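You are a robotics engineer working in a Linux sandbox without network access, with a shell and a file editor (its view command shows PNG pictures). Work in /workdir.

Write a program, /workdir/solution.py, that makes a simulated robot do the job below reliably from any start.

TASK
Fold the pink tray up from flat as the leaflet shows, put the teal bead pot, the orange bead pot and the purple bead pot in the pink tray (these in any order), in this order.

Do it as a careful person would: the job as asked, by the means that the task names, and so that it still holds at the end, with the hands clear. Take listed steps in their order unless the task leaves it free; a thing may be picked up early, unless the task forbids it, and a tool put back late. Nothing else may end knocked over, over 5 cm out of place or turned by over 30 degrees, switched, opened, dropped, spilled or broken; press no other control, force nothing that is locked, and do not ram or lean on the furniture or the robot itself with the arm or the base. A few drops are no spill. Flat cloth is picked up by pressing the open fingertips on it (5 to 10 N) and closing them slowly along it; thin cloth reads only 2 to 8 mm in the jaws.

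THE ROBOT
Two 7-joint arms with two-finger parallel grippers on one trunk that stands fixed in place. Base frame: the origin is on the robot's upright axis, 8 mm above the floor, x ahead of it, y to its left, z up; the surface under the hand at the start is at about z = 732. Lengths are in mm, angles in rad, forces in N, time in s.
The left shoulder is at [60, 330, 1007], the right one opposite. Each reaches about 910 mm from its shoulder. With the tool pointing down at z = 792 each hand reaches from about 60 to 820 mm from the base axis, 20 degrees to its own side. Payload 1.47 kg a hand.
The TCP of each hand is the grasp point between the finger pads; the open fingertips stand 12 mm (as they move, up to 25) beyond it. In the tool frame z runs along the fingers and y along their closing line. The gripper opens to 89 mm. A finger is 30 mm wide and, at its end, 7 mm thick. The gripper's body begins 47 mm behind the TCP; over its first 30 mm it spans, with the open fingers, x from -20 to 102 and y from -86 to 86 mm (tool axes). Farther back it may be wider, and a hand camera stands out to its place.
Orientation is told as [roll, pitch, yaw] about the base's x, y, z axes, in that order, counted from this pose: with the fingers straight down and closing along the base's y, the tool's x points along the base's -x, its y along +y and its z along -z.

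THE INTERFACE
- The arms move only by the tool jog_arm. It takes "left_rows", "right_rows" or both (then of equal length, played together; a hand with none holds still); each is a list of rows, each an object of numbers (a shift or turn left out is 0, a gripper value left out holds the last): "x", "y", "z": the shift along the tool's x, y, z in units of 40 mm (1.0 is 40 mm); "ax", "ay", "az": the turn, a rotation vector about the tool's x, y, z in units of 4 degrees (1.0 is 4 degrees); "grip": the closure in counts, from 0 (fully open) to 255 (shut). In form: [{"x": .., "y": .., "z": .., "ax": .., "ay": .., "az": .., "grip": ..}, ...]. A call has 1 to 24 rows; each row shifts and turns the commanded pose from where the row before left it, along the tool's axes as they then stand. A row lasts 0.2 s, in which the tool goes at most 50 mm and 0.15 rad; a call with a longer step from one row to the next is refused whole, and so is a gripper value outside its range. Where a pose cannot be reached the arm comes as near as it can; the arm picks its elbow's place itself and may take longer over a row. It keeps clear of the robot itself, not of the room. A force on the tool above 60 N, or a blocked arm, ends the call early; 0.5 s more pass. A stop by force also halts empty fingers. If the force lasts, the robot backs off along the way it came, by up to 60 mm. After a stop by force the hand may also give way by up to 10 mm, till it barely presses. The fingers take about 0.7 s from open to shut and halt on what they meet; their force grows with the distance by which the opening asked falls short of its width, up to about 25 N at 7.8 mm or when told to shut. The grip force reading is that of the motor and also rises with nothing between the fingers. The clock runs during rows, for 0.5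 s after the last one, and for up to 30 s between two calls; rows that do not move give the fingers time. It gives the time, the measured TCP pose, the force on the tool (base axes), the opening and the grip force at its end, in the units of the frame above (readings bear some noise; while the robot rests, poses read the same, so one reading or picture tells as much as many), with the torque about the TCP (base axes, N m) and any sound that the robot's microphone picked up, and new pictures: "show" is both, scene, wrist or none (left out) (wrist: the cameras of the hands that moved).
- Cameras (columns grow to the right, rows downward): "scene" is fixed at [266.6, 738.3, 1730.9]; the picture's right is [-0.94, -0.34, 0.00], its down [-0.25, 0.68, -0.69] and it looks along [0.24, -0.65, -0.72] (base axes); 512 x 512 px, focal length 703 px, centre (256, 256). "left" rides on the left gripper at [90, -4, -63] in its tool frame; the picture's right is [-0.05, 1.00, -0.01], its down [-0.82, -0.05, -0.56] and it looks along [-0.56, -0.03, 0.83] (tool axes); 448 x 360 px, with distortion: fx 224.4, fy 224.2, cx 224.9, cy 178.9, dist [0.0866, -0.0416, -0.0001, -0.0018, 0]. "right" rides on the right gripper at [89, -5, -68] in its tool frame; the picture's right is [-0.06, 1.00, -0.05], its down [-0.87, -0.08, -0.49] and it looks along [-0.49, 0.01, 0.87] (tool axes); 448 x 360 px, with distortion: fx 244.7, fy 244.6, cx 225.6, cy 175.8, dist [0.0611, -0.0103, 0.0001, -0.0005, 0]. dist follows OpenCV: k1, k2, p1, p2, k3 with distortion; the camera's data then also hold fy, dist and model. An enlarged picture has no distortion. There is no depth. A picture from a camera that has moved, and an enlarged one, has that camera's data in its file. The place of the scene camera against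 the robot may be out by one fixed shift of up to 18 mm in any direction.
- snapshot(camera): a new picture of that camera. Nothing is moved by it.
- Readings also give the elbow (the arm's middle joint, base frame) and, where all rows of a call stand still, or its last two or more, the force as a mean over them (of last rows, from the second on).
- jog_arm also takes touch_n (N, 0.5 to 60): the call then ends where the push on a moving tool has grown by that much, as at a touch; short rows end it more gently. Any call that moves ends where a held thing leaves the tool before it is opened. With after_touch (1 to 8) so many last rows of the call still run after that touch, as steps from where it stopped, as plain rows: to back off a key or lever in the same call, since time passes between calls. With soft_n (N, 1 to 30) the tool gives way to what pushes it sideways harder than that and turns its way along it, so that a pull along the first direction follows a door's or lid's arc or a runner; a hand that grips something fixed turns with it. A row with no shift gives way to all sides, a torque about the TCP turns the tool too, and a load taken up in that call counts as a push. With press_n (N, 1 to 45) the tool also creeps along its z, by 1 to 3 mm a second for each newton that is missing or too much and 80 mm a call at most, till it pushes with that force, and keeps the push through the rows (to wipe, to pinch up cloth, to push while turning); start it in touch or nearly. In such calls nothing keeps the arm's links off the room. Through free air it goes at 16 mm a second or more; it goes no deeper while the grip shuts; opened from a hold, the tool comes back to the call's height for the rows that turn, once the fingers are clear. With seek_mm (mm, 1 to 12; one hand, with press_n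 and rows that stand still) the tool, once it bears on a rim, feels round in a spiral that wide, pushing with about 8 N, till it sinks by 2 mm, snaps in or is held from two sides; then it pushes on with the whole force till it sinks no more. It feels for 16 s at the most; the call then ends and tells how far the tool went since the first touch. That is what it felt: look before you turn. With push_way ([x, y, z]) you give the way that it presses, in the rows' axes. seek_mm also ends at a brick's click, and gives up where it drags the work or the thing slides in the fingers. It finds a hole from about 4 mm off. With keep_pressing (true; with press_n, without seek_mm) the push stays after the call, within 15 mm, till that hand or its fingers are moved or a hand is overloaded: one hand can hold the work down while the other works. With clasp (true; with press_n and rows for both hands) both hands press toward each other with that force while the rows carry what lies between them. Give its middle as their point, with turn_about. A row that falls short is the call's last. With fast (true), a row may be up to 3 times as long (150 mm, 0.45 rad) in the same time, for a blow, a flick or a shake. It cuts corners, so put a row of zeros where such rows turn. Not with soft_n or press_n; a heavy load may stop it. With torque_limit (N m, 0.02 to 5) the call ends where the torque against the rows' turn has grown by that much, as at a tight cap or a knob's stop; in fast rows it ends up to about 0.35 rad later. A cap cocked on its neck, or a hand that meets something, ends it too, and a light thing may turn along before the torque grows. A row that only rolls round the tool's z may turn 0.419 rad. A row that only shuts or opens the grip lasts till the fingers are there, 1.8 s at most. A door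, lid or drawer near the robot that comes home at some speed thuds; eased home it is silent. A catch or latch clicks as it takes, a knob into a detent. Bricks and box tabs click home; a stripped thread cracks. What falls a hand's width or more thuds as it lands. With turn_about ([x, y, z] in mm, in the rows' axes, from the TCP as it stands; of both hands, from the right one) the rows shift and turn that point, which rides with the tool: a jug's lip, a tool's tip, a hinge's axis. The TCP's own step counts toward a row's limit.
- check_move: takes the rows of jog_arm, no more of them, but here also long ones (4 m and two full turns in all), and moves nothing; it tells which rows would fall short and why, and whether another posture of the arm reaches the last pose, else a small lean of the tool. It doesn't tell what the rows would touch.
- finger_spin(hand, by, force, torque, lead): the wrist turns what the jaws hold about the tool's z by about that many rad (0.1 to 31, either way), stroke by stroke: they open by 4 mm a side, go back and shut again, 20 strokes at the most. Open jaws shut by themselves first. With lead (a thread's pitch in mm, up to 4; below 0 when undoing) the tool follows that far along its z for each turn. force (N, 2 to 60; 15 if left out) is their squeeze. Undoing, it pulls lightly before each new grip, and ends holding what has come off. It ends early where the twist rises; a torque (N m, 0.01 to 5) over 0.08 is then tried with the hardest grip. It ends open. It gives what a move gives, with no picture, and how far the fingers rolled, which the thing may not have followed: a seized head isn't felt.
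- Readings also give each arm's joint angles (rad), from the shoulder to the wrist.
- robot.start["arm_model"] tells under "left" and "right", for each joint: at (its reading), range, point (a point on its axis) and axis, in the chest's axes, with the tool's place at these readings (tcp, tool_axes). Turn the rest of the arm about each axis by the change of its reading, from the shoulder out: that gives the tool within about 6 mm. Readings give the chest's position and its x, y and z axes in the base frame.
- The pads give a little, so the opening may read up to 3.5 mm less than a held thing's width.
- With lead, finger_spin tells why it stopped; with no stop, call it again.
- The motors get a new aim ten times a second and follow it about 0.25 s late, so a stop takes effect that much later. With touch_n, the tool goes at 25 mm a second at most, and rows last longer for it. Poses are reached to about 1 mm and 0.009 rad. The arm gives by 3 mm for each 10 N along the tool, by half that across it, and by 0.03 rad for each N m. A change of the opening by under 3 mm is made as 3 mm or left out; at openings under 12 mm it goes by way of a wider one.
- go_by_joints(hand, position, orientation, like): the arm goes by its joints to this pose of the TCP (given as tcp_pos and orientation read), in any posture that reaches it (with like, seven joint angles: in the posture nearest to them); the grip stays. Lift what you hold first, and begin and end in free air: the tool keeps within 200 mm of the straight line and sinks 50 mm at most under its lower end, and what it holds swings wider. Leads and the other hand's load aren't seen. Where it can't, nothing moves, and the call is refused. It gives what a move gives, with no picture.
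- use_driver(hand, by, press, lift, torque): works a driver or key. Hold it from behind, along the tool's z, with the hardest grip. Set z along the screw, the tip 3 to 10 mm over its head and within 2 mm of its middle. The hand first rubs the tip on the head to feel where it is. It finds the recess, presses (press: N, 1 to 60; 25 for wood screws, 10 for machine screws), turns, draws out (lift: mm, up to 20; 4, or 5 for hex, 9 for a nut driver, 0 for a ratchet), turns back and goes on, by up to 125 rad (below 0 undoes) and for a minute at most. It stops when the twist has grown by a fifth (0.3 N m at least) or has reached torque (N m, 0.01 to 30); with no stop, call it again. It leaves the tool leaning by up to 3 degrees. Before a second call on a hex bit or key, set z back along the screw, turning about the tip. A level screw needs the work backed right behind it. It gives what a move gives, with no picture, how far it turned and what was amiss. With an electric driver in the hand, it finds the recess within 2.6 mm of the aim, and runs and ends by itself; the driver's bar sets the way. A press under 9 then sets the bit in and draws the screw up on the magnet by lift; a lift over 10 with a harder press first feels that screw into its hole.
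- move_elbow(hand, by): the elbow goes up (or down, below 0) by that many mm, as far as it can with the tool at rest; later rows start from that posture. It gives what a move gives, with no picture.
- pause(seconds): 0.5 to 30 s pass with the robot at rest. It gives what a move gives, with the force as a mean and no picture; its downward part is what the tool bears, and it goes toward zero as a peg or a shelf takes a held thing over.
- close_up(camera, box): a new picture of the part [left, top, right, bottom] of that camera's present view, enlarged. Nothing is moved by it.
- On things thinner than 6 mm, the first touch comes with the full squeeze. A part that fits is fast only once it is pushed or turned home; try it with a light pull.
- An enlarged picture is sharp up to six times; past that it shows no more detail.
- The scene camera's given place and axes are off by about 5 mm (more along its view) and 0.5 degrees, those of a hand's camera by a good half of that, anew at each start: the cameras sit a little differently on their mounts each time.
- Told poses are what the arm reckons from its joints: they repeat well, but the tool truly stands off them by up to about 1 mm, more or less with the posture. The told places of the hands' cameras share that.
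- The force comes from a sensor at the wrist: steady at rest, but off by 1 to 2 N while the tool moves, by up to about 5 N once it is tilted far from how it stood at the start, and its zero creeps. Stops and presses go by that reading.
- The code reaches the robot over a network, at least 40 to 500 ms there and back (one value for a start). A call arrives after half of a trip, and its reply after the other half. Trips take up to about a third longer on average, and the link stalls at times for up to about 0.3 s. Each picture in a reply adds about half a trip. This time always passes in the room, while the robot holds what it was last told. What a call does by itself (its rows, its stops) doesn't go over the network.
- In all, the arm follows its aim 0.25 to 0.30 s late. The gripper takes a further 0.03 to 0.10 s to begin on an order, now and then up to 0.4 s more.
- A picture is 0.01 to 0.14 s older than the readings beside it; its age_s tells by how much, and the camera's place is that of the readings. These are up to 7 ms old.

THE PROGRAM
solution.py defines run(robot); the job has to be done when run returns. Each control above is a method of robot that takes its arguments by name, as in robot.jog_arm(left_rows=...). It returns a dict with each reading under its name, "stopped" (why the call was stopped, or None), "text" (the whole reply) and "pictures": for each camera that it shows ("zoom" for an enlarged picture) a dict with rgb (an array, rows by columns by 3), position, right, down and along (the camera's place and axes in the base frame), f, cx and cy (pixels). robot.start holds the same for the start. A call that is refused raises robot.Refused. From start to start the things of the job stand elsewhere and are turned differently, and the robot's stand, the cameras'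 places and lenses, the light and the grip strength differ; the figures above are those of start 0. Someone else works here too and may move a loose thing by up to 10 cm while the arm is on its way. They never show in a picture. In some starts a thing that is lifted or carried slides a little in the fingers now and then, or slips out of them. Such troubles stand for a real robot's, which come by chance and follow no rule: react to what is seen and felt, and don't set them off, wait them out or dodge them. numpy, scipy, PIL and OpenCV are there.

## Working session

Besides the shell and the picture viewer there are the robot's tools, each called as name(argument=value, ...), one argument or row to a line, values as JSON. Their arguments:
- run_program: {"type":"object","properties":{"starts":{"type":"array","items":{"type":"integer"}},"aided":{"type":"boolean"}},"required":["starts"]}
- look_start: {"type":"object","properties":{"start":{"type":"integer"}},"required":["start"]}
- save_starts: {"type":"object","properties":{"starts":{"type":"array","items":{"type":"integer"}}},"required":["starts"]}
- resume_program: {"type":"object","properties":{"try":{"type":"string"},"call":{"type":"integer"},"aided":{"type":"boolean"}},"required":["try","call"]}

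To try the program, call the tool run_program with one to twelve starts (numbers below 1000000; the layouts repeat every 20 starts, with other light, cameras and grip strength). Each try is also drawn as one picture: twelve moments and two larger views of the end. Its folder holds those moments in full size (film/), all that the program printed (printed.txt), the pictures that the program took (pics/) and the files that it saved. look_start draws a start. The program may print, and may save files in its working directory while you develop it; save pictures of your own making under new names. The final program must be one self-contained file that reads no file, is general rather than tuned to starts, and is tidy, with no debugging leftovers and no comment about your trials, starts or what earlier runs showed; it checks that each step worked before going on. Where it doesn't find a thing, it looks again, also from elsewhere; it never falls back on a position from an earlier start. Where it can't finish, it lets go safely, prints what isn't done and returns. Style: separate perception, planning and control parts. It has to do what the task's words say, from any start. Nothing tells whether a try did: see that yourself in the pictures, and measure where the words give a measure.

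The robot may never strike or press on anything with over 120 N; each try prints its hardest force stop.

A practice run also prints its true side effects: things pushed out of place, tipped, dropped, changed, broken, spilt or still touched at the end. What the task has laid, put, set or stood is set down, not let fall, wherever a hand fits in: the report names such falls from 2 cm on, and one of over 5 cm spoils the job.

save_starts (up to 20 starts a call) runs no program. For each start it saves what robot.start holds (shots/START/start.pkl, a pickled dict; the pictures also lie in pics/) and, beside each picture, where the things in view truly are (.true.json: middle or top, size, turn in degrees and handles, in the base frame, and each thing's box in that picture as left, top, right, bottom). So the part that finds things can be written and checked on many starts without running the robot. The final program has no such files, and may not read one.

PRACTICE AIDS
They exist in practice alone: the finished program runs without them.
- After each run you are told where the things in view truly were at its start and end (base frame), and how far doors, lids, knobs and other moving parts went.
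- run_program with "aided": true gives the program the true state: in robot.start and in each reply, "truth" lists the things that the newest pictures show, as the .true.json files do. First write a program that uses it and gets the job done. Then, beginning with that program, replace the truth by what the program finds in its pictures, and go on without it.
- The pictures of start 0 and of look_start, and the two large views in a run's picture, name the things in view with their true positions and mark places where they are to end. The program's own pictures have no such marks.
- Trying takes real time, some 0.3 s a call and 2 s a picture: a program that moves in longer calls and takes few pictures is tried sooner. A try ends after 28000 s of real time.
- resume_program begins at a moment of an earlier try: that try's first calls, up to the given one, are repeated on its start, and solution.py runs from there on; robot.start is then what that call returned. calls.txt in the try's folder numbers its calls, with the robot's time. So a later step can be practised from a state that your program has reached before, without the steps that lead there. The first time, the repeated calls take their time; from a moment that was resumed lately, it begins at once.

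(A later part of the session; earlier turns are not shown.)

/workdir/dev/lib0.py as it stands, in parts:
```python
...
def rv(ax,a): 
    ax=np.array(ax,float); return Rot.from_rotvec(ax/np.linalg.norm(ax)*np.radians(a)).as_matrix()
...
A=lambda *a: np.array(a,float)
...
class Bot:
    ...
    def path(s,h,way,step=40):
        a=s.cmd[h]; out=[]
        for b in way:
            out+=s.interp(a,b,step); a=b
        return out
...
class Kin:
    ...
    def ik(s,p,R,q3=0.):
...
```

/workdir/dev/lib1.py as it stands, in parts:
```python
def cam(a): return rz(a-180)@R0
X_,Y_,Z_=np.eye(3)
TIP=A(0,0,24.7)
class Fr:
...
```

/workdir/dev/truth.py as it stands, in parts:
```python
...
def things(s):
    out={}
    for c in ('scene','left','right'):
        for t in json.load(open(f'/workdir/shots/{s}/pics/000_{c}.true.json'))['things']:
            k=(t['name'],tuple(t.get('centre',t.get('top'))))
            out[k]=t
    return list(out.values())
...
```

```bash
cd /workdir/dev; for f in e12 e13 e14 e18 e19 e24 e25 e26 e27 e28; do echo "### $f"; cat $f.py; done; cat t1.py truth.py mont.py last.sh lastn.sh
```

```text
### e12
def run(robot):
    b=Bot(robot); b.scene=robot.start['pictures']['scene']
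    Z=742; F=truefr(b,Z,False); print(F.o,F.a)
    b.joints('left',*F((70,170,110),cam(-90))[:2])
    b.joints('right',*F((-70,-170,110),cam(90))[:2])
    both(b,[F((70,170,60),cam(-90),g=255),F((70,170,6),cam(-90))],[F((-70,-170,60),cam(90),g=255),F((-70,-170,6),cam(90))],step=15)
    zl=touch(b,'left')-Z-1; zr=touch(b,'right')-Z-1; print(zl,zr)
    Fs=[F,Fr(470,175,Z,12),Fr(445,200,Z,0)]
    for G in Fs:
        both(b,[G((63,164,zl),cam(-90))],[G((-63,-164,zr),cam(90))],step=8); b.rep('left'); b.rep('right'); look(b)
    both(b,[G((68,169,zl),cam(-90)),G((68,169,100),cam(-90))],[G((-68,-169,zr),cam(90)),G((-68,-169,100),cam(90))])
    F=truefr(b,Z); print(F.o,F.a)
    RH=rv(Y_,15)@cam(90); lh=A(0,0,24.7)
    b.joints('left',*F((82,0,60),RH)[:2])
    b.joints('right',*F((-126,0,60),cam(0))[:2])
    both(b,[F((82,0,9),RH)],[F((-126,0,6),cam(0))],step=20)
    touch(b,'left'); hold(b,'left',20); b.rep('left')
    z=touch(b,'right')-Z; print('z',z); look(b,'held')
    print(' '*2500)
### e13
def run(robot):
    b=Bot(robot); b.scene=robot.start['pictures']['scene']
    Z=742; F=truefr(b,Z,False); L=163; f2=A(15,27,23.0); f1=A(15,-27,23.0)
    RH=rv(Y_,15)@cam(90)
    b.joints('left',*F((80,0,60),RH)[:2])
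    b.joints('right',*F((-127,0,60),cam(0))[:2])
    both(b,[F((80,0,9),RH)],[F((-127,0,6),cam(0),g=counts(50))],step=20)
    touch(b,'left'); hold(b,'left',4); b.rep('left')
    touch(b,'right'); z=tipof(b,'right',f1)[2]-Z; print('z',z)
    O=lambda rho,psi,phi: rv(Y_,-phi)@rz(psi)@rv(X_,rho)@cam(0)
    def a1(h,adv,rho,psi): return F((-104.5+adv,27,z+h),O(rho,psi,0),f1)
    def a2(h,adv,rho,psi,phi,d=5): return F((58.5-np.sqrt(L*L-h*h)+adv,-27,z+h),O(rho,psi,phi),f2-A(0,0,d))
    b.go('right',[a1(-.7,-4,-.5,-2.5),a1(-.7,3.5,-.5,-2.5)],step=2); b.rep('right'); b.rep('left'); b.snap('right'); b.angles()
    for seq in ([a1(.3,4,.5,-2.5),a1(2,4.5,2,-2.5),a1(4,5,4,-2.5),a1(6,5,6,-2.5),a1(8,5,7,-2.5),a1(8,5,7,0),a1(8,5,7,2.5)],
                [a2(12,8,7,2.5,8),a2(17,8,6,2.5,16),a2(22,8,4,2.5,24),a2(27,8,2,2.5,32),a2(34,8,0,2.5,35),a2(42,8,0,0,35)]):
        b.play({'right':seq}); b.rep('right'); b.rep('left'); b.snap('right'); b.angles()
    hold(b,'left',15); b.rep('left')
    S=lambda a:L*np.sin(np.radians(a))
    for a,d,phi in ((25,8,42),(35,14,45),(48,18,42),(58,18,42),(70,18,42)):
        b.go('right',[a2(S(a),6,0,0,phi,d)],step=12); b.rep('right',a); b.rep('left'); look(b)
    b.go('right',[a2(S(55),6,0,0,42,18),a2(S(35),6,0,0,42,14),a2(S(28),-30,0,0,42,14)],step=12); look(b,'free')
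    robot.pause(seconds=10); b.n+=1
    look(b,'free10')
    print(' '*2500)
### e14
def main(robot):
    b=Bot(robot); b.scene=robot.start['pictures']['scene']
    Z=742; F=Fr(453.5,199,Z,1)
    rad=np.radians
    def G(be,lean,d=22,g=None):
        hinge=A(58.5-117*np.cos(rad(be)),-50,0.75+117*np.sin(rad(be)))
        return F(hinge,rv(Y_,lean)@cam(90),TIP+A(0,0,d),g)
    p,R=b.cmd['right']
    b.go('right',[(p+A(-25,-60,10),R),G(31,-40,70,counts(40))]); b.rep('right')
    b.go('right',[G(31,-40)],step=15); b.grip('right',255); b.rep('right','grip'); look(b)
    p,R=b.cmd['left']; b.go('left',[(p+A(0,0,12),R)],step=4); b.sync('left'); b.go('left',[(p+A(-20,100,100),cam(90)),(A(430,480,950),cam(90))]); b.rep('right')
    b.go('right',[G(20,-27),G(10,-14),G(0,0)],step=10); b.rep('right',90); print(b.last['right_torque']); look(b)
    cur=0
    for top,back in ((20,-30),(40,-20),(55,-10)):
        b.go('right',[G(0,a) for a in np.linspace(cur,top,8)]); b.rep('right',90+top); print(b.last['right_torque']); look(b)
        b.go('right',[G(0,a) for a in np.linspace(top,back,8)]); b.grip('right',counts(40)); look(b,'open'); b.grip('right',255); cur=back
### e18
def main(robot):
    b=Bot(robot); b.scene=robot.start['pictures']['scene']
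    Z=742; F=Fr(453.5,199,Z,1)
    def G(lean,d=22,g=None): return F((-58.5,-50,.75),rv(Y_,lean)@cam(90),TIP+A(0,0,d),g)
    b.grip('right',255)
    b.go('right',[G(a) for a in np.linspace(-20,40,8)]); robot.pause(seconds=30); b.n+=1; look(b)
    b.go('right',[G(a) for a in np.linspace(40,-12,8)]); b.grip('right',counts(30)); b.go('right',[G(-12,110)]); b.go('right',[(A(400,0,900),cam(90))]); F=truefr(b,Z); b.angles('held30')
    def H(lean,d=22,g=None): return F((58.5,0,.75),rv(Y_,-lean)@cam(90),TIP+A(0,0,d),g)
    b.go('left',[F((100,0,130),cam(90),g=counts(40)),H(-33,80),H(-33,50)]); b.go('left',[H(-33)],step=10); b.rep('left'); b.grip('left',255); b.rep('left'); look(b)
    b.go('left',[H(a) for a in np.linspace(-33,48,12)]); b.rep('left'); print(b.last['left_joint angles']); look(b)
    b.go('left',[H(a) for a in np.linspace(48,-14,9)]); b.grip('left',counts(30)); b.go('left',[H(-14,100),F((40,160,120),cam(90),g=255)]); F=truefr(b,Z); b.angles('free')
    hold_base(b,'right',F,0,y=55,w=30); F=truefr(b,Z); b.angles()
    ear(b,'left',F,1,1); ear(b,'left',F,-1,1)
    b.zoom_at(F.o,200)
### e19
def main(robot):
    b=Bot(robot); b.scene=b.snap('scene')
    Z=742; F=truefr(b,Z,False)
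    def H(lean,d=22,g=None): return F((58.5,0,.75),rv(Y_,-lean)@cam(90),TIP+A(0,0,d),g)
    b.grip('left',counts(30)); b.go('left',[H(-14,100),F((40,160,120),cam(90),g=255)]); F=truefr(b,Z); b.angles('free')
    b.joints('left',*F((60,130,100),cam(90))[:2])
    hold_base(b,'right',F,0,y=55,w=30); F=truefr(b,Z); b.angles()
    ear(b,'left',F,1,1); ear(b,'left',F,-1,1)
    b.zoom_at(F.o,200)
    unhold(b,'right'); b.go('right',[F((0,-130,100),cam(-90),g=255)])
    hold_base(b,'left',F,0,y=50,w=30); F=truefr(b,Z); b.angles()
    ear(b,'right',F,1,-1); ear(b,'right',F,-1,-1)
    b.zoom_at(F.o,200)
### e24
def main(robot):
    b=Bot(robot); b.scene=b.snap('scene')
    Z=742; F=truefr(b,Z,False)
    unhold(b,'left'); h='left'; R=cam(90)
    P=lambda z,w: F((0,96,z),R,A(0,0,tiplen(w)),counts(w))
    b.go(h,[P(90,88.9)]); b.go(h,[P(58,88.9)]); b.snap(h)
    touch(b,h,14,2); z=tipof(b,h,A(0,0,12.5))[2]-Z; print('z',z); b.rep(h); look(b); b.snap(h)
    for w,dz in ((88.9,1),(80,2.5),(72,4),(64,6),(56,8),(48,10),(40,12)):
        b.play({h:[P(z-dz,w)]*2}); b.rep(h,w); look(b)
        if w in (72,56,40): b.snap(h)
    b.zoom_at(F.o,200)
### e25
def main(robot):
    b=Bot(robot); b.scene=b.snap('scene')
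    Z=742; F=truefr(b,Z,False)
    b.go('left',[over(b.cmd['left'],-3)],step=1); b.rep('left'); look(b)
    roll(b,'right',F); b.rep('left')
    b.go('left',[over(b.cmd['left'],80)],step=10); look(b); b.snap('left')
### e26
def main(robot):
    b=Bot(robot); b.scene=b.snap('scene')
    Z=742; F=truefr(b,Z,False); h='right'; sg=-1
    E=sub(F,-90*sg); R=cam(90*sg)
    def at(c,w): return E((c[0]-w/2,0,c[1]),R,A(0,0,tiplen(w)),counts(w))
    for bs in ((220,230),(240,250),(260,)):
        P=[flap(90,be,np.interp(be,[180,250],[31,35])) for be in bs]
        b.go(h,[at(c,c[0]+(104 if be<200 else 98)) for c,be in zip(P,bs)],step=4); b.rep(h,bs[-1]); print(b.last['right_finger_force']); look(b); b.snap(h)
    b.go(h,[at((-90.3,12),6.5)[:2]+(255,)],step=2); b.grip(h,255); b.rep(h,'shut'); print(b.last['right_finger_force']); look(b); b.snap(h)
    b.grip(h,counts(20)); b.go(h,[over(b.cmd[h],90)]); look(b,'free'); b.snap(h)
    b.go('left',[over(b.cmd['left'],80)],step=10); look(b); b.snap('left'); b.snap(h)
### e27
def main(robot):
    b=Bot(robot); b.scene=b.snap('scene')
    Z=742; F=Fr(457,210,Z,1); h='right'; sg=-1
    E=sub(F,-90*sg); R=cam(90*sg)
    def at(x,z,lean=0,g=None): return E((x,0,z),rv(Y_,lean)@R,TIP,g)
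    def st(t): b.rep(h,t); print(b.last['right_finger_force']); look(b)
    st('0'); robot.pause(seconds=3); b.n+=1; look(b)
    for k in range(2):
        b.grip(h,counts(18)); b.go(h,[at(-89,4.5)],step=3); st('low')
        b.play({h:[at(-90,4.5,0,255),at(-91,4.5),at(-92,4.5),at(-92,4.5)]}); st('shut')
    b.snap(h)
    if b.last['right_grip_width']>8:
      for lean in (-4,-8,0):
        b.go(h,[at(-92.5,4.5,lean)]); st(lean)
    b.grip(h,counts(45)); st('open'); b.snap(h)
    b.go(h,[over(b.cmd[h],90)]); look(b,'free'); b.snap(h)
    b.go('left',[over(b.cmd['left'],80)],step=10); look(b); b.snap('left'); b.snap(h)
### e28
import pickle
def main(robot):
    b=Bot(robot); b.scene=robot.start['pictures']['scene']; log=[]
    def snap(h,tag): log.append((tag,h,b.snap(h),b.meas(h)))
    up=lambda h:(A(*b.cmd[h][0][:2],1120),b.cmd[h][1])
    both(b,[up('left')],[up('right')])
    PARK={'left':(A(450,350,1130),cam(90)),'right':(A(430,-250,1130),cam(-90))}
    for h in ('right','left'): b.joints(h,*PARK[h])
    for h in ('right','left'): snap(h,'high')
    t=b.truth['pink tray']; Z=t['centre'][2]-1; F=truefr(b,Z,False); truth0={k:dict(v) for k,v in b.truth.items()}
    for h,sg in (('right',-1),('left',1)):
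        p=F.o+A(-30,0,210)
        b.go(h,[(A(p[0],p[1],1100),cam(90*sg)),(p,cam(90*sg))]); snap(h,'low')
        b.go(h,[(p,cam(0))]); snap(h,'low')
        b.go(h,[(p,cam(-80*sg))]); snap(h,'low')
        if h=='right': b.go(h,[(A(p[0],p[1],1100),cam(0)),PARK[h]])
    pickle.dump((log,truth0),open('log.pkl','wb'))
    h='left'; R=cam(0); w=70; loc=A(0,0,tiplen(w))
    b.go(h,[(F.o+A(0,0,150),R,counts(w)),(F.o+A(0,0,tiplen(w)+10),R)]); touch(b,h,16,3); print('dz',tipof(b,h,loc)[2]-Z)
    p=b.cmd[h][0]-A(0,0,4); b.go(h,[(p,R)],step=2); b.rep(h); print(F.o,F.a)
    b.go(h,[(p+A(0,50,0),R)],step=8); b.rep(h); b.snap(h); G=truefr(b,Z,False); print('moved',G.o-F.o,G.a-F.a)
    b.go(h,[(p+A(0,50,0),rz(-15*np.sign(F.a))@R)],step=8); b.rep(h); b.snap(h); G=truefr(b,Z,False); print('moved',G.o-F.o,G.a-F.a)
    b.go(h,[over(b.cmd[h],8),over(b.cmd[h],100)]); b.snap('right'); print(truth0['pot board']['centre'],b.truth['pot board']['centre'])
import sys,pickle,time
exec(open('src/a_base.py').read()+open('src/b_see.py').read())
np.set_printoptions(precision=2,suppress=True,linewidth=200)
def draw(v,tray,k=2):
    im=cv2.resize(np.asarray(v.picture['rgb'],np.uint8),None,fx=k,fy=k,interpolation=cv2.INTER_CUBIC)[...,::-1].copy()
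    s,e=tray.edges(v.placement()[0])
    for a,b in zip(s,e):
        P=(v.project(a+np.linspace(0,1,8)[:,None]*(b-a))+.5)*k-.5
        cv2.polylines(im,[np.round(P*8).astype(np.int32)],False,(255,0,0),1,cv2.LINE_AA,3)
    return im
if __name__=='__main__':
  ims=[]
  for s in (1,16):
    log,T=pickle.load(open(f'runs/041_start{s}/log.pkl','rb'))
    M={'left':np.zeros(6),'right':np.zeros(6)}
    V=[View(p,M[h]) for tag,h,p,_ in log]; print([k for k in log[0][2]])
    t0=time.time(); tr=find_blank(V[:2],740.); print(np.array(tr.frame),tr.agreement(V[:2]),time.time()-t0)
    tr=fit_tray(tr,V,height=True,mounts=list(M.values())); print(np.array(tr.frame),M,time.time()-t0)
    print(T['pink tray'])
    tr=fit_tray(tr.changed(frame=tr.frame._replace(z=T['pink tray']['centre'][2]-1)),V,mounts=list(M.values())); print(np.array(tr.frame),M)
    G=table_grid((-125,125),(-215,215),1.5,0.33)
    acc=[]
    for v in V[2:]:
        px=v.project(tr.frame.to_base(G)); im=np.stack([v.sample(v.rgb[...,c],px,np.nan) for c in range(3)],-1)
        im[v.sample(ndimage.binary_dilation(v.dark,iterations=3),px)>0]=np.nan; acc.append(im*170/v.table_level)
    im=np.nan_to_num(np.nanmean(acc,0)).clip(0,255).astype(np.uint8)[...,::-1].copy()
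    for c in Tray(Frame(0,0,0,0)).panels().values():
        for p in c: cv2.circle(im,(int((p[1]+215)/.33),int((p[0]+125)/.33)),2,(255,0,0),-1)
    ims.append(im)
  cv2.imwrite('dev/m.png',ims[1])
import json,glob,pickle
def things(s):
    out={}
    for c in ('scene','left','right'):
        for t in json.load(open(f'/workdir/shots/{s}/pics/000_{c}.true.json'))['things']:
            k=(t['name'],tuple(t.get('centre',t.get('top'))))
            out[k]=t
    return list(out.values())
if __name__=='__main__':
  for s in range(20):
    d=pickle.load(open(f'shots/{s}/start.pkl','rb'))
    print('==',s,d['left_tcp_pos'],d['left_orientation'],d['right_tcp_pos'],d['right_orientation'],d['pictures']['scene']['position'],d['pictures']['scene']['f'])
    for t in things(s):
        if 'moves' in t: continue
        print('   ',t['name'],t.get('centre',t.get('top')),t['size'],t['yaw'],t.get('tilt'),t.get('foot_top_z'))
import sys
from PIL import Image, ImageDraw
def mont(fs,out,cols=3,size=None):
    ims=[Image.open(f).convert('RGB') for f in fs]
    if size: ims=[i.resize((size,int(i.size[1]*size/i.size[0])),Image.LANCZOS) for i in ims]
    w=max(i.size[0] for i in ims);h=max(i.size[1] for i in ims)
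    rows=(len(ims)+cols-1)//cols
    W=Image.new('RGB',(cols*w,rows*h))
    d=ImageDraw.Draw(W)
    for k,i in enumerate(ims):
        W.paste(i,((k%cols)*w,(k//cols)*h))
        d.text(((k%cols)*w+3,(k//cols)*h+3),fs[k].split('/')[-1],fill=(255,255,0))
    W.save(out)
if __name__=='__main__':
    mont(sys.argv[4:],sys.argv[1],int(sys.argv[2]),int(sys.argv[3]) or None)
#!/bin/bash
cd /workdir; date; d=$(ls -d runs/* | tail -1); echo $d; grep -v '^####' $d/printed.txt | grep -v '^ *$' | sed 's/rot \[[^]]*\]//' | cut -c1-${1:-200}
#!/bin/bash
cd /workdir; date
for d in $(ls -d runs/* | tail -$1); do echo "== $d"; grep -v '^####' $d/printed.txt | grep -v '^ *$' | sed 's/rot \[[^]]*\]//' | grep -E "${3:-.}" | cut -c1-${2:-200}; done
```

View /workdir/dev/scenes0.png

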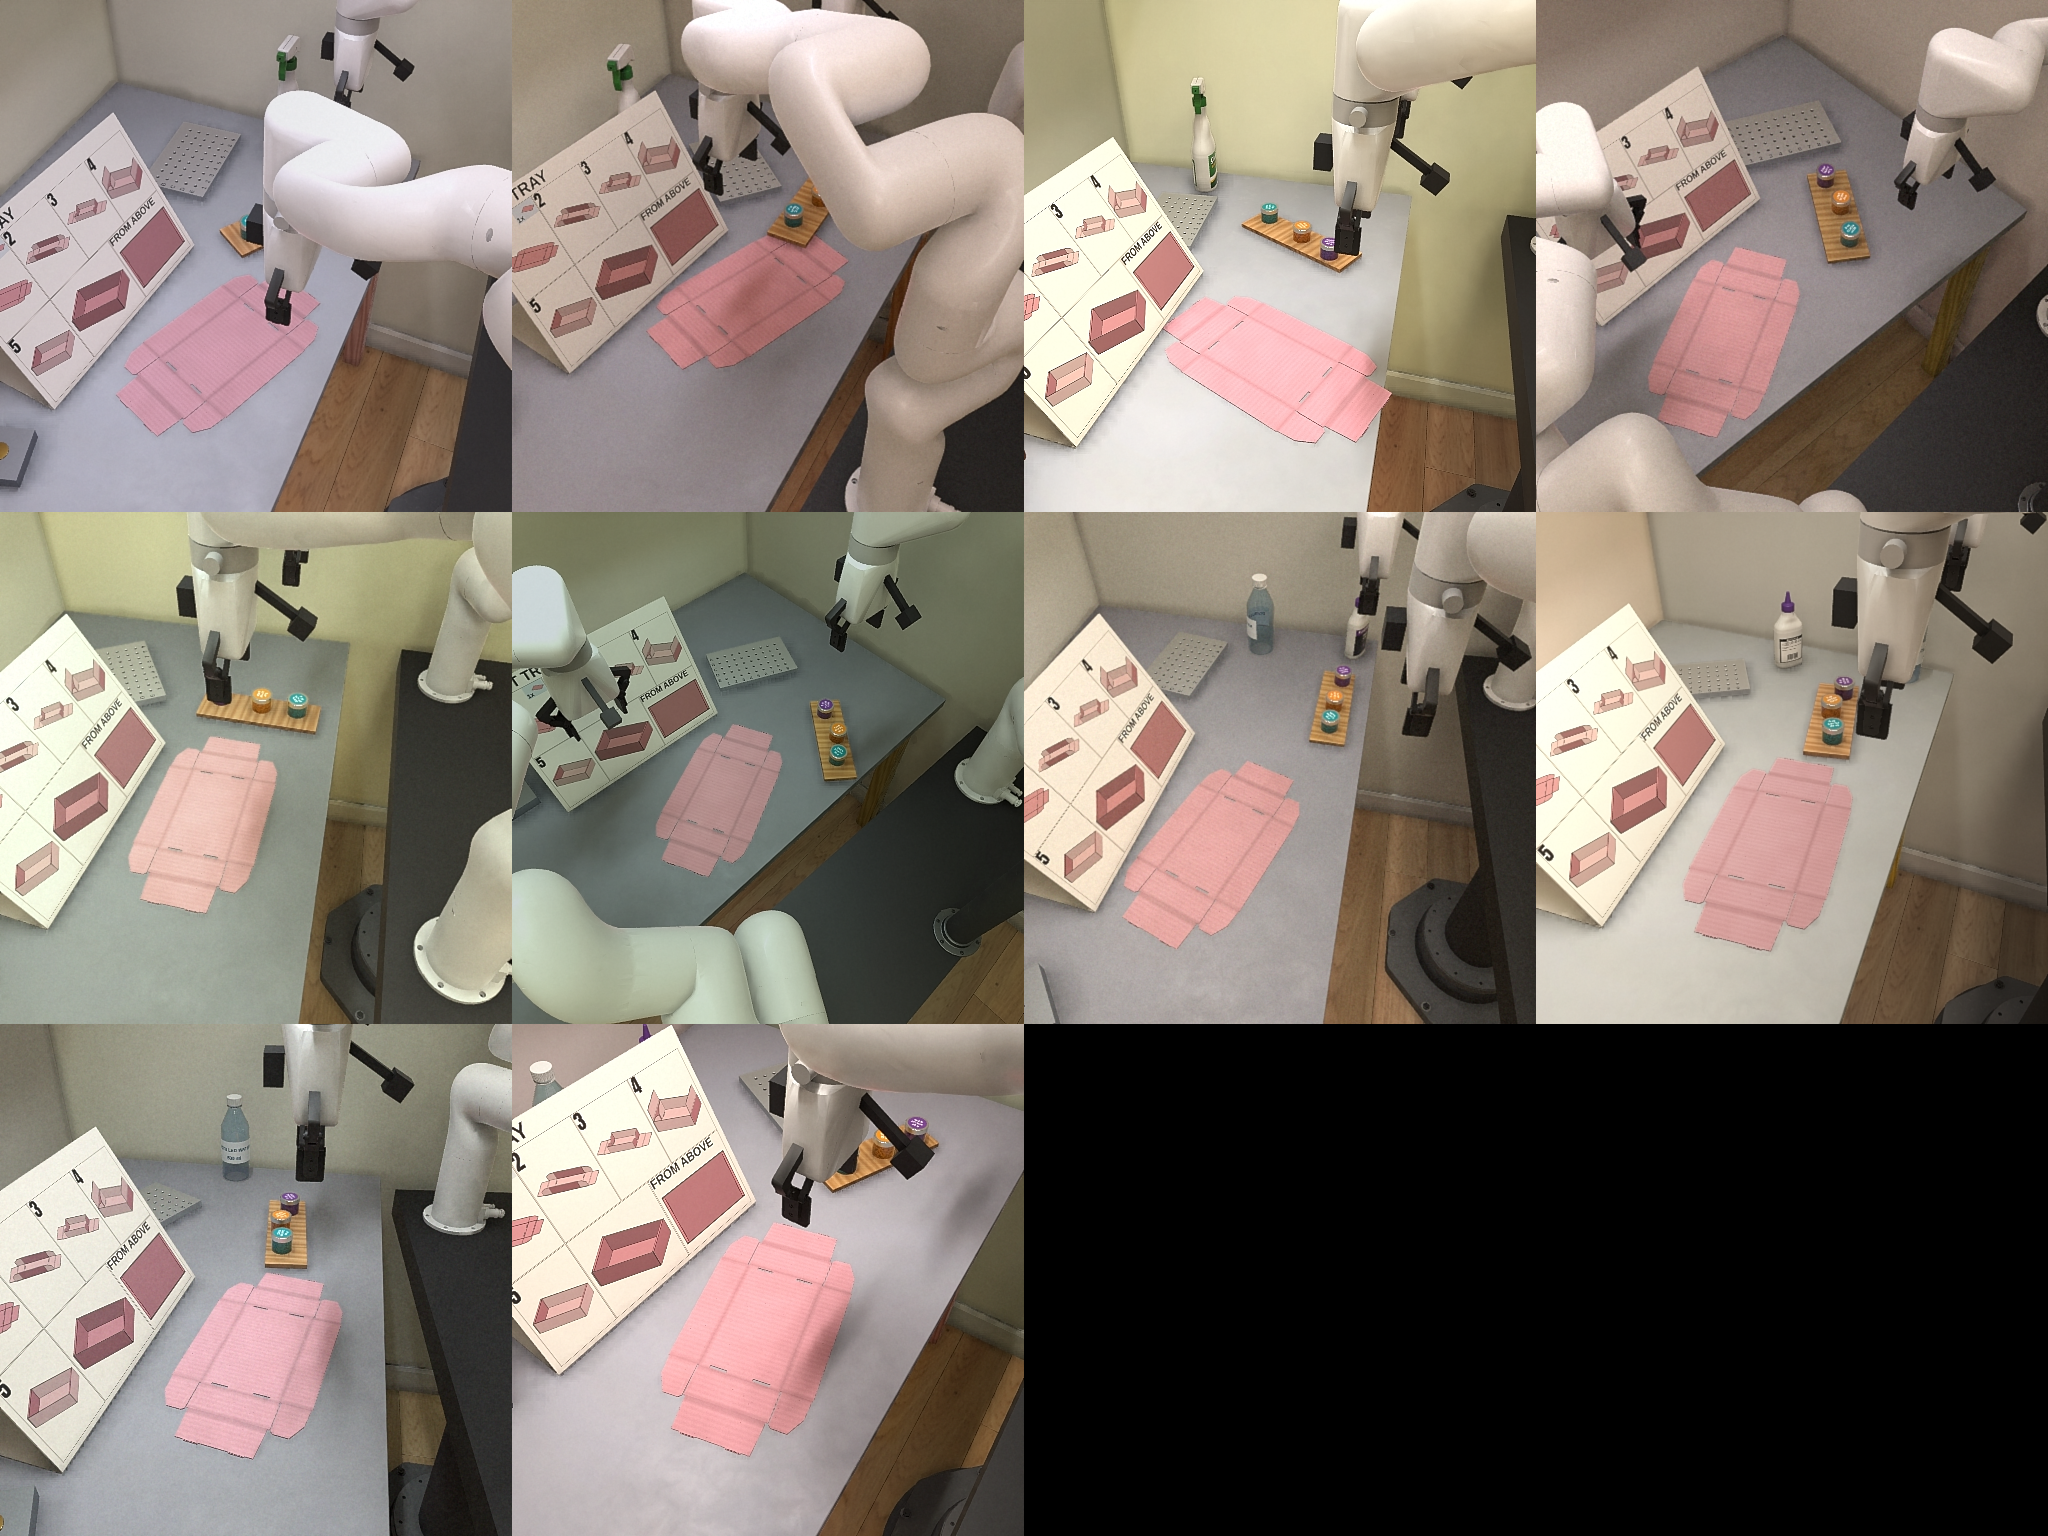

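View /workdir/dev/scenes1.png

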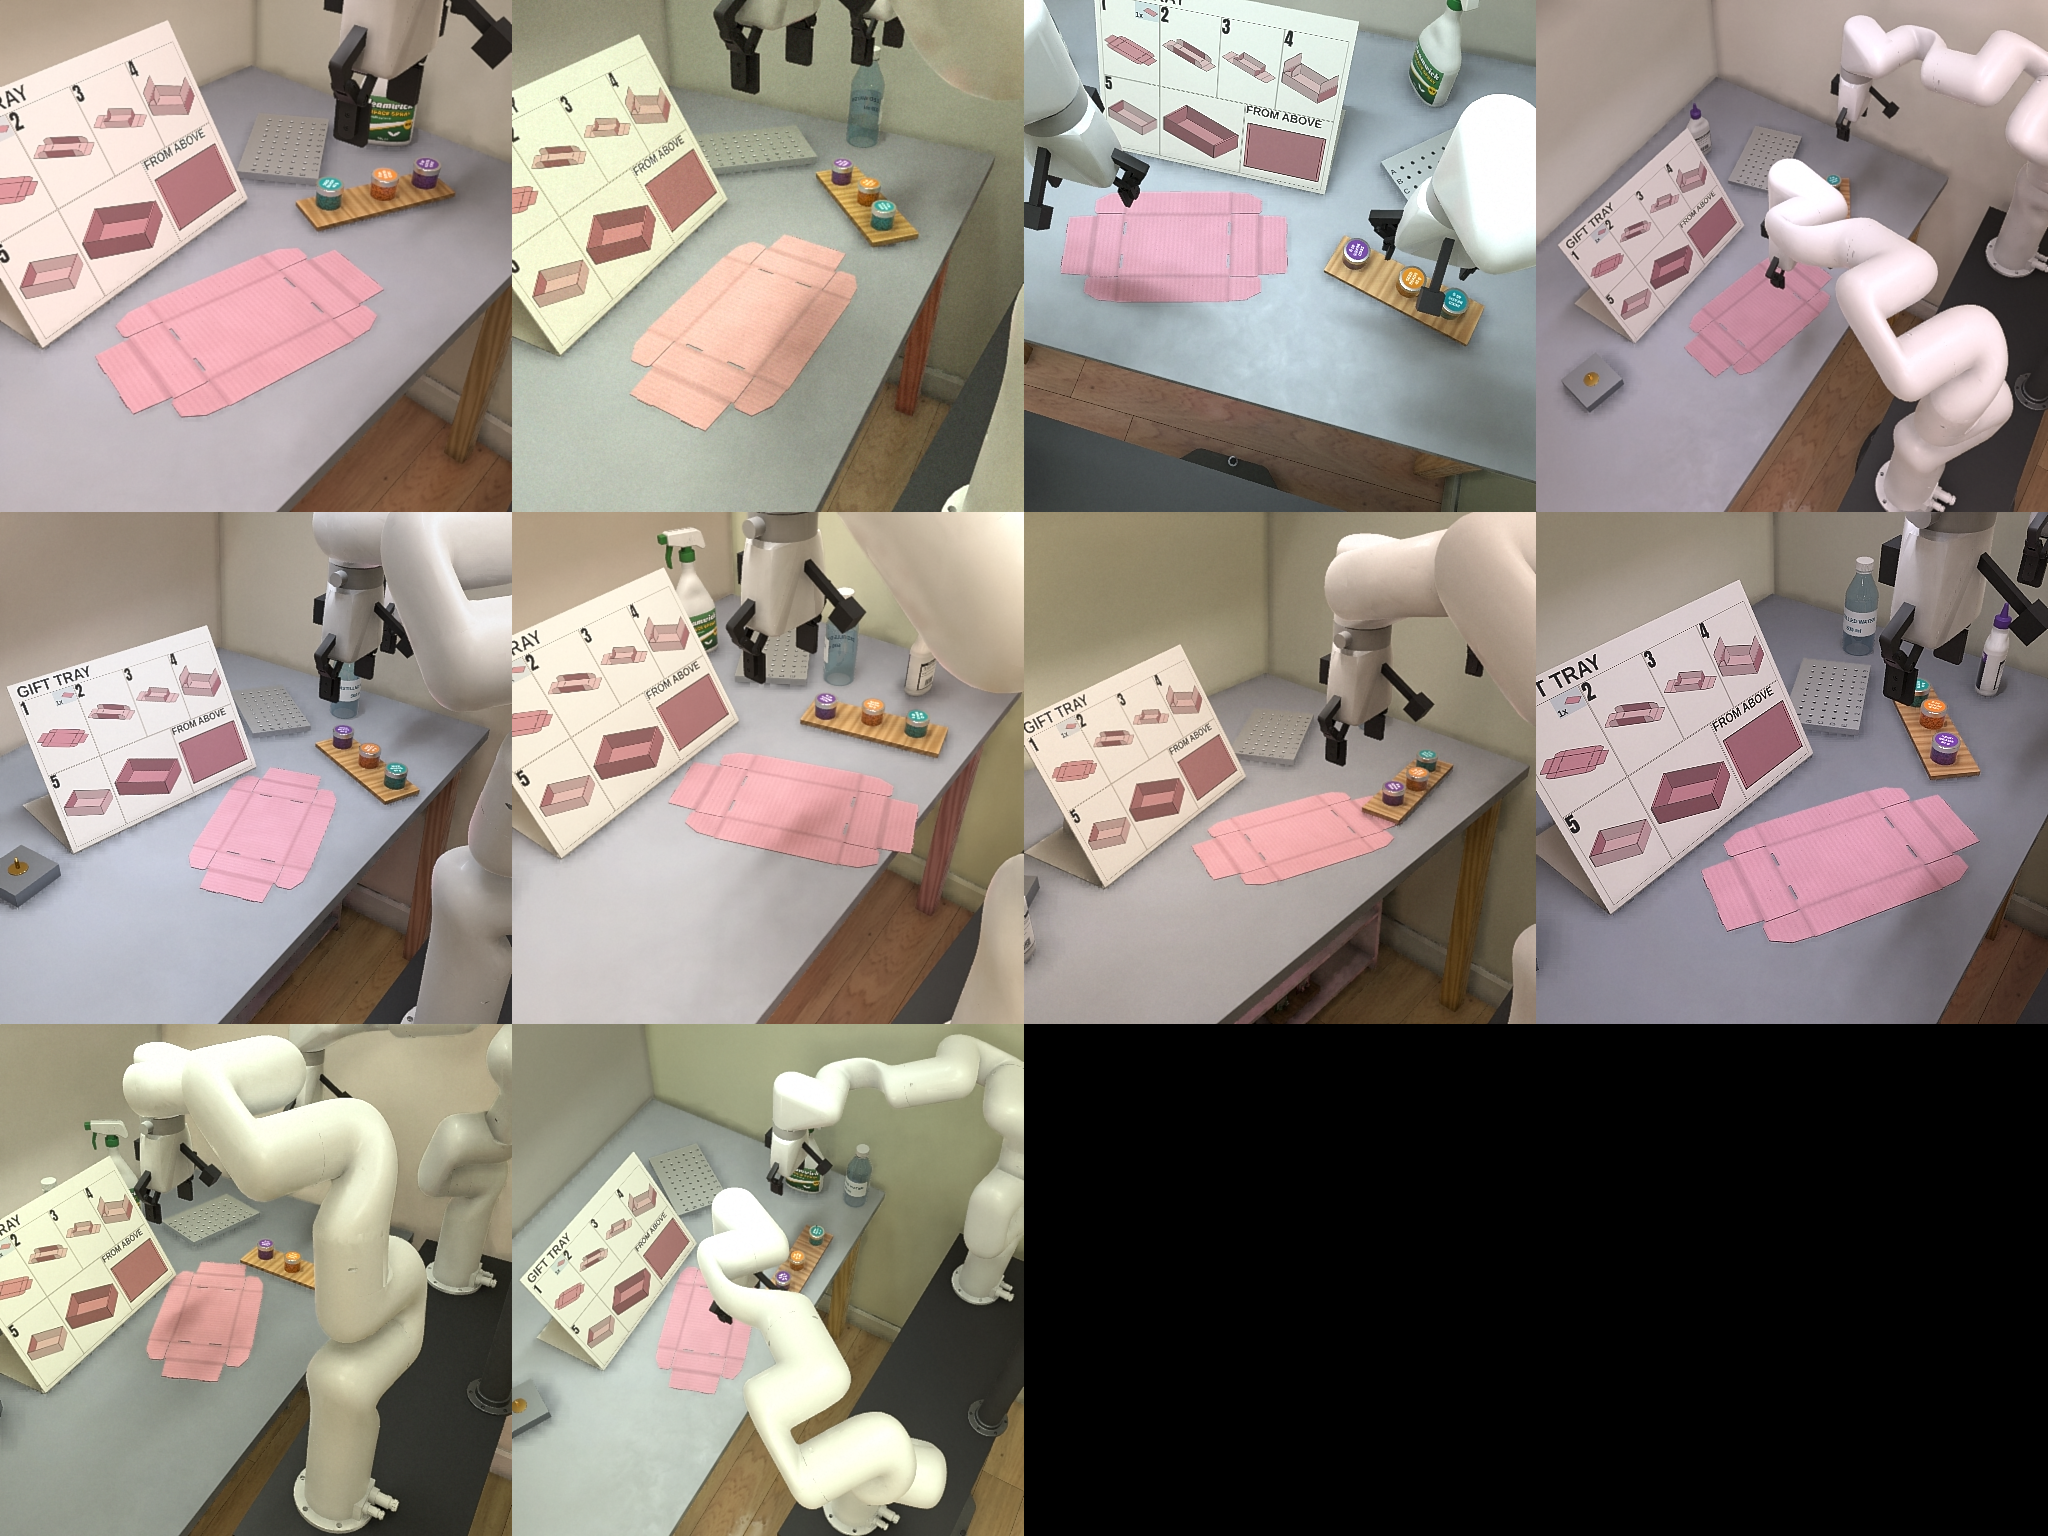

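```bash
cd /workdir; cat > dev/t2.py <<'E'
import sys,pickle; sys.path.insert(0,'dev')
from truth import things
import numpy as np
r=lambda v:[int(round(x)) for x in v]
for s in range(20):
    T=things(s); out=[]
    for t in T:
        if t['name'] in('pink tray','pot board') or 'leaf' in t['name']:
            out.append(f"{t['name'][:6]} {r(t['centre'])} {r(t['size'])} {t['yaw']:.0f}")
    print(s,' | '.join(sorted(out)))
print(sorted({t['name'] for s in range(20) for t in things(s)}))
d=pickle.load(open('shots/0/start.pkl','rb')); print(d['arm_model']['right']); print(d['text'][-500:])
print([t for t in things(4) if 'bead' in t['name']][0])
E
python3 dev/t2.py
```

```text
0 pink t [575, 68, 732] [191, 117, 2] 65 | pot bo [582, -260, 737] [85, 245, 12] 144
1 gift t [671, 170, 874] [420, 193, 265] -95 | pink t [429, 90, 742] [191, 117, 2] -109 | pot bo [448, -185, 748] [83, 256, 12] -177
2 pink t [557, 156, 750] [191, 117, 2] 160 | pot bo [601, -194, 754] [79, 270, 12] 66
3 gift t [764, 94, 876] [420, 193, 265] -87 | pink t [485, 144, 744] [191, 117, 2] -62 | pot bo [535, -203, 749] [85, 235, 12] -125
4 pink t [485, 154, 743] [191, 117, 2] -90 | pot bo [456, -133, 748] [84, 257, 12] -90
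5 gift t [711, 221, 882] [420, 193, 265] -89 | pink t [430, 145, 750] [191, 117, 2] -62 | pot bo [371, -148, 755] [75, 238, 12] -127
6 pink t [644, 171, 742] [191, 117, 2] 69 | pot bo [465, -213, 747] [74, 236, 11] 177
7 pink t [585, 99, 736] [191, 117, 2] -87 | pot bo [583, -239, 742] [86, 244, 13] -171
8 pink t [440, 89, 743] [191, 117, 2] -105 | pot bo [409, -246, 749] [78, 244, 12] -179
9 pink t [508, 134, 739] [191, 117, 2] -77 | pot bo [542, -273, 743] [75, 234, 11] 155
10 pink t [533, 40, 745] [191, 117, 2] -109 | pot bo [533, -310, 750] [78, 256, 11] 149
11 pink t [445, 198, 733] [191, 117, 2] -85 | pot bo [453, -138, 738] [81, 236, 13] -127
12 pink t [491, 143, 746] [191, 117, 2] 107 | pot bo [520, -250, 751] [75, 259, 13] -13
13 pink t [530, 107, 735] [191, 117, 2] -106 | pot bo [508, -239, 740] [81, 252, 12] 27
14 pink t [515, 107, 744] [191, 117, 2] 109 | pot bo [471, -170, 750] [83, 245, 12] -114
15 pink t [478, 138, 734] [191, 117, 2] -155 | pot bo [500, -118, 740] [85, 258, 13] -72
16 pink t [614, 22, 741] [191, 117, 2] -115 | pot bo [536, -242, 747] [79, 261, 12] 4
17 pink t [453, 103, 749] [191, 117, 2] -117 | pot bo [510, -231, 754] [83, 261, 11] 48
18 gift t [703, 184, 868] [420, 193, 265] -89 | pink t [473, 53, 737] [191, 117, 2] 112 | pot bo [390, -179, 741] [80, 242, 11] -93
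19 pink t [566, 123, 748] [191, 117, 2] -67 | pot bo [467, -139, 754] [79, 239, 13] 5
['bead pot', 'bottle of distilled water', 'brooch back', 'gift tray leaflet', 'glue bottle', 'pink tray', 'pink tray back wall', 'pink tray front wall', 'pink tray inside', 'pink tray left back ear', 'pink tray left front ear', 'pink tray left inner wall', 'pink tray left outer wall', 'pink tray left wall top', 'pink tray right back ear', 'pink tray right front ear', 'pink tray right inner wall', 'pink tray right outer wall', 'pink tray right wall top', 'pot board', 'spray bottle', 'steel bench block', 'wire jig plate']
{'at': [-1.29818, -0.23719, 1.11945, 2.11848, 0.23527, 1.13883, 2.851], 'range': [[-3.05433, 3.05433], [-2.02458, 2.05949], [-3.05433, 3.05433], [-0.05236, 3.15905], [-3.05433, 3.05433], [-1.65806, 3.10669], [-3.05433, 3.05433]], 'point': [[60.0, -330.0, 0.0], [60.0, -330.0, 0.0], [41.5, -263.7, 284.8], [93.0, -272.4, 290.2], [426.4, -353.0, 215.3], [426.4, -353.0, 215.3], [499.3, -374.7, 118.3]], 'axis': [[0.0, 0.0, 1.0], [0.963, 0.2693, 0.0], [-0.0633, 0.2262, 0.972], [0.1845, 0.9598, -0.2114], [0.8703, -0.2595, -0.4186], [0.2858, 0.9583, 0.0002], [0.0002, 0.0002, -1.0]], 'slides': [False, False, False, False, False, False, False], 'tcp': [499.3, -374.7, -31.5], 'tool_axes': [[-1.0, -0.0008, -0.0002], [-0.0008, 1.0, 0.0002], [0.0002, 0.0002, -1.0]]}
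_joint angles: [0.855, -0.222, -0.372, 2.065, -0.084, 1.286, -2.625]
left_elbow: [62.9, 354.9, 1304.1]
right_tcp_pos: [499.5, -374.6, 975.3]
right_orientation: [0.0, 0.0, 0.002]
right_ft_force: [0.0, 0.0, 0.0]
right_torque: [0.0, 0.0, 0.0]
right_grip_width: 88.8
right_finger_force: 0.1
right_joint angles: [-1.299, -0.237, 1.119, 2.119, 0.236, 1.138, 2.85]
right_elbow: [93.0, -272.0, 1297.0]
chest position: [-0.1, 0.0, 1006.9]
chest axes: [[1.0, 0.0004, 0.0], [-0.0004, 1.0, 0.0], [0.0, 0.0, 1.0]]
{'name': 'bead pot', 'centre': [376.0, -142.0, 773.0], 'size': [44.0, 44.0, 37.0], 'yaw': -54.0, 'tilt': 0, 'foot_top_z': [754.0, 791.0], 'box': [246, 93, 280, 127]}
```

```bash
cd /workdir; cat > /tmp/k.py <<'E'
import pickle
exec(open('dev/lib0.py').read()+open('dev/lib1.py').read()+open('dev/lib2.py').read())
d=pickle.load(open('shots/0/start.pkl','rb'))
for h,p,R in (('right',A(450,-230,1120),cam(-90)),('left',A(470,300,1120),cam(90))):
    print(Kin(d,h).ik(p,R))
for s in list(range(20)):
    d=pickle.load(open(f'shots/{s}/start.pkl','rb')); print(s,np.round(d['left_tcp_pos']),np.round(d['right_tcp_pos']),end=' ; ')
E
python3 /tmp/k.py; grep -h "stopped" runs/*/printed.txt | sed 's/[0-9.]\+/N/g' | sort | uniq -c | cut -c1-250; tail -5 runs/039_start4/calls.txt | cut -c1-250
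```

```text
(array([ 0.25, -0.24,  0.  ,  1.85,  0.  ,  1.53,  1.82]), np.float64(4.098734717997962e-05))
(array([ 0.07, -0.21,  0.  ,  1.83,  0.  ,  1.53,  1.64]), np.float64(3.044313413311632e-05))
0 [ 437.  151. 1035.] [ 500. -375.  975.] ; 1 [ 452.  101. 1024.] [ 478. -327. 1010.] ; 2 [ 445.  128. 1000.] [ 426. -182. 1041.] ; 3 [593. 269. 995.] [ 343. -190. 1001.] ; 4 [ 433.  162. 1059.] [ 409. -217. 1035.] ; 5 [577. 293. 992.] [ 363. -146. 1084.] ; 6 [ 365.  141. 1082.] [ 428. -176. 1047.] ; 7 [ 437.  156. 1058.] [ 402. -230. 1065.] ; 8 [ 383.   81. 1058.] [ 388. -252. 1070.] ; 9 [ 451.  105. 1012.] [ 416. -204. 1044.] ; 10 [ 390.   31. 1086.] [ 480. -342. 1051.] ; 11 [ 425.  184. 1074.] [ 448. -118. 1012.] ; 12 [ 428.  177. 1043.] [ 475. -245.  985.] ; 13 [448. 114. 987.] [ 522. -330.  982.] ; 14 [ 379.   98. 1071.] [ 492. -305.  979.] ; 15 [ 468.  178. 1019.] [ 513. -231.  976.] ; 16 [ 448.  117. 1024.] [ 441. -301. 1024.] ; 17 [ 379.   98. 1080.] [ 394. -243. 1077.] ; 18 [ 514.   98. 1012.] [ 445. -308. 1026.] ; 19 [ 412.  209. 1070.] [ 544. -192.  980.] ;       1 ['stopped', 'text', 'right hand would fall short', 'truth', 'pictures']
      1 ['stopped', 'text', 'time_s', 'left_tcp_pos', 'left_orientation', 'left_ft_force', 'left_torque', 'left_grip_width', 'left_finger_force', 'left_joint angles', 'left_elbow', 'right_tcp_pos', 'right_orientation', 'right_ft_force', 'right_torque
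     12 stopped N stopped in row N (left hand): the force on the tool changed by as much as was asked; the commanded pose now lies on the row's line, as far along as the tool got
      1 stopped N stopped in row N (left hand): the force on the tool passed its limit at N N (the readings are from after the stop); the commanded pose is now the measured one
      6 stopped N stopped in row N (left hand): the held thing left the tool; the commanded pose is now the measured one
      3 stopped N stopped in row N (right hand): the arm was blocked (forearm on something outside); the commanded pose is now the measured one
      3 stopped N stopped in row N (right hand): the arm was blocked (hand on something outside); the commanded pose is now the measured one
      3 stopped N stopped in row N (right hand): the arm was blocked; the commanded pose is now the measured one
      5 stopped N stopped in row N (right hand): the force on the tool changed by as much as was asked; the commanded pose now lies on the row's line, as far along as the tool got
      3 stopped N stopped in row N (right hand): the held thing left the tool; the commanded pose is now the measured one
      1 stopped in row N (left hand): the force on the tool changed by as much as was asked; the commanded pose now lies on the row's line, as far along as the tool got
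      1 stopped in row N (right hand): the arm was blocked (forearm on something outside); the commanded pose is now the measured one
208 390.2 s snapshot
209 393.0 s jog_arm
210 393.5 s snapshot
211 394.1 s snapshot
212 394.9 s snapshot
```

```bash
cd /workdir; cat > /tmp/k.py <<'E'
import pickle
exec(open('dev/lib0.py').read()+open('dev/lib1.py').read()+open('dev/lib2.py').read())
d=pickle.load(open('shots/0/start.pkl','rb'))
for c in ((400,200),(540,140),(470,60)):
  F=Fr(*c,742,0)
  for h,sg,sx,leans in (('right',-1,-1,(-45,0,47)),('left',1,1,(30,0,-47))):
    K=Kin(d,h)
    for out in (1,-1):
      print(c,h,'out' if out>0 else 'in ',end=' ')
      for lean in leans:
        p,R,_=F((sx*58.5,sg*55,0),rv(Y_,lean)@rv(X_,-22*sg)@cam(90*sg*out),TIP+A(0,0,24))
        q,e=K.ik(p,R); print(np.round(q[[1,3,4,5,6]],1),'' if e<1e-3 else 'FAIL',end=' ')
      print()
E
python3 /tmp/k.py
```

```text
(400, 200) right out [ 0.4  2.3 -2.1  0.6  4.5]  [0.4 2.2 0.8 0.3 1.9]  [0.8 1.6 0.8 1.3 2. ]  
(400, 200) right in  [ 0.4  2.3 -2.1  0.6  1.4]  [ 0.4  2.2  0.8  0.3 -1.3]  [ 0.8  1.6  0.8  1.3 -1.2]  
(400, 200) left out [0.5 1.9 0.4 1.3 1.4]  [0.2 2.5 0.7 0.6 1. ]  [ 0.1  2.8  2.5  0.7 -1. ]  
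(400, 200) left in  [ 0.5  1.9  0.4  1.3 -1.7]  [ 0.2  2.5  0.7  0.6 -2.1]  [ 0.1  2.8  2.5  0.7 -4.2]  
(540, 140) right out [ 0.5  2.2 -2.5  0.4  4.7]  [0.5 2.  0.7 0.5 1.7]  [1.2 0.9 0.7 1.7 2. ]  
(540, 140) right in  [ 0.5  2.2 -2.5  0.4  1.5]  [ 0.5  2.   0.7  0.5 -1.4]  [ 1.2  0.9  0.7  1.7 -1.1]  
(540, 140) left out [1.  1.1 0.4 1.6 1.6]  [0.5 1.9 0.6 0.7 1.2]  [ 0.4  2.3  2.6  0.5 -0.9]  
(540, 140) left in  [ 1.   1.1  0.4  1.6 -1.5]  [ 0.5  1.9  0.6  0.7 -1.9]  [ 0.4  2.3  2.6  0.5 -4.1]  
(470, 60) right out [ 0.2  2.5 -2.6  0.5  4.8]  [0.2 2.4 0.9 0.4 1.5]  [0.8 1.6 0.7 1.4 1.8]  
(470, 60) right in  [ 0.2  2.5 -2.6  0.5  1.7]  [ 0.2  2.4  0.9  0.4 -1.7]  [ 0.8  1.6  0.7  1.4 -1.3]  
(470, 60) left out [0.8 1.5 0.5 1.3 1.6]  [0.4 2.2 0.7 0.6 1.3]  [ 0.6  2.7 -0.1 -1.   1.9]  
(470, 60) left in  [ 0.8  1.5  0.5  1.3 -1.5]  [ 0.4  2.2  0.7  0.6 -1.8]  [ 0.6  2.7 -0.1 -1.  -1.3]  
```

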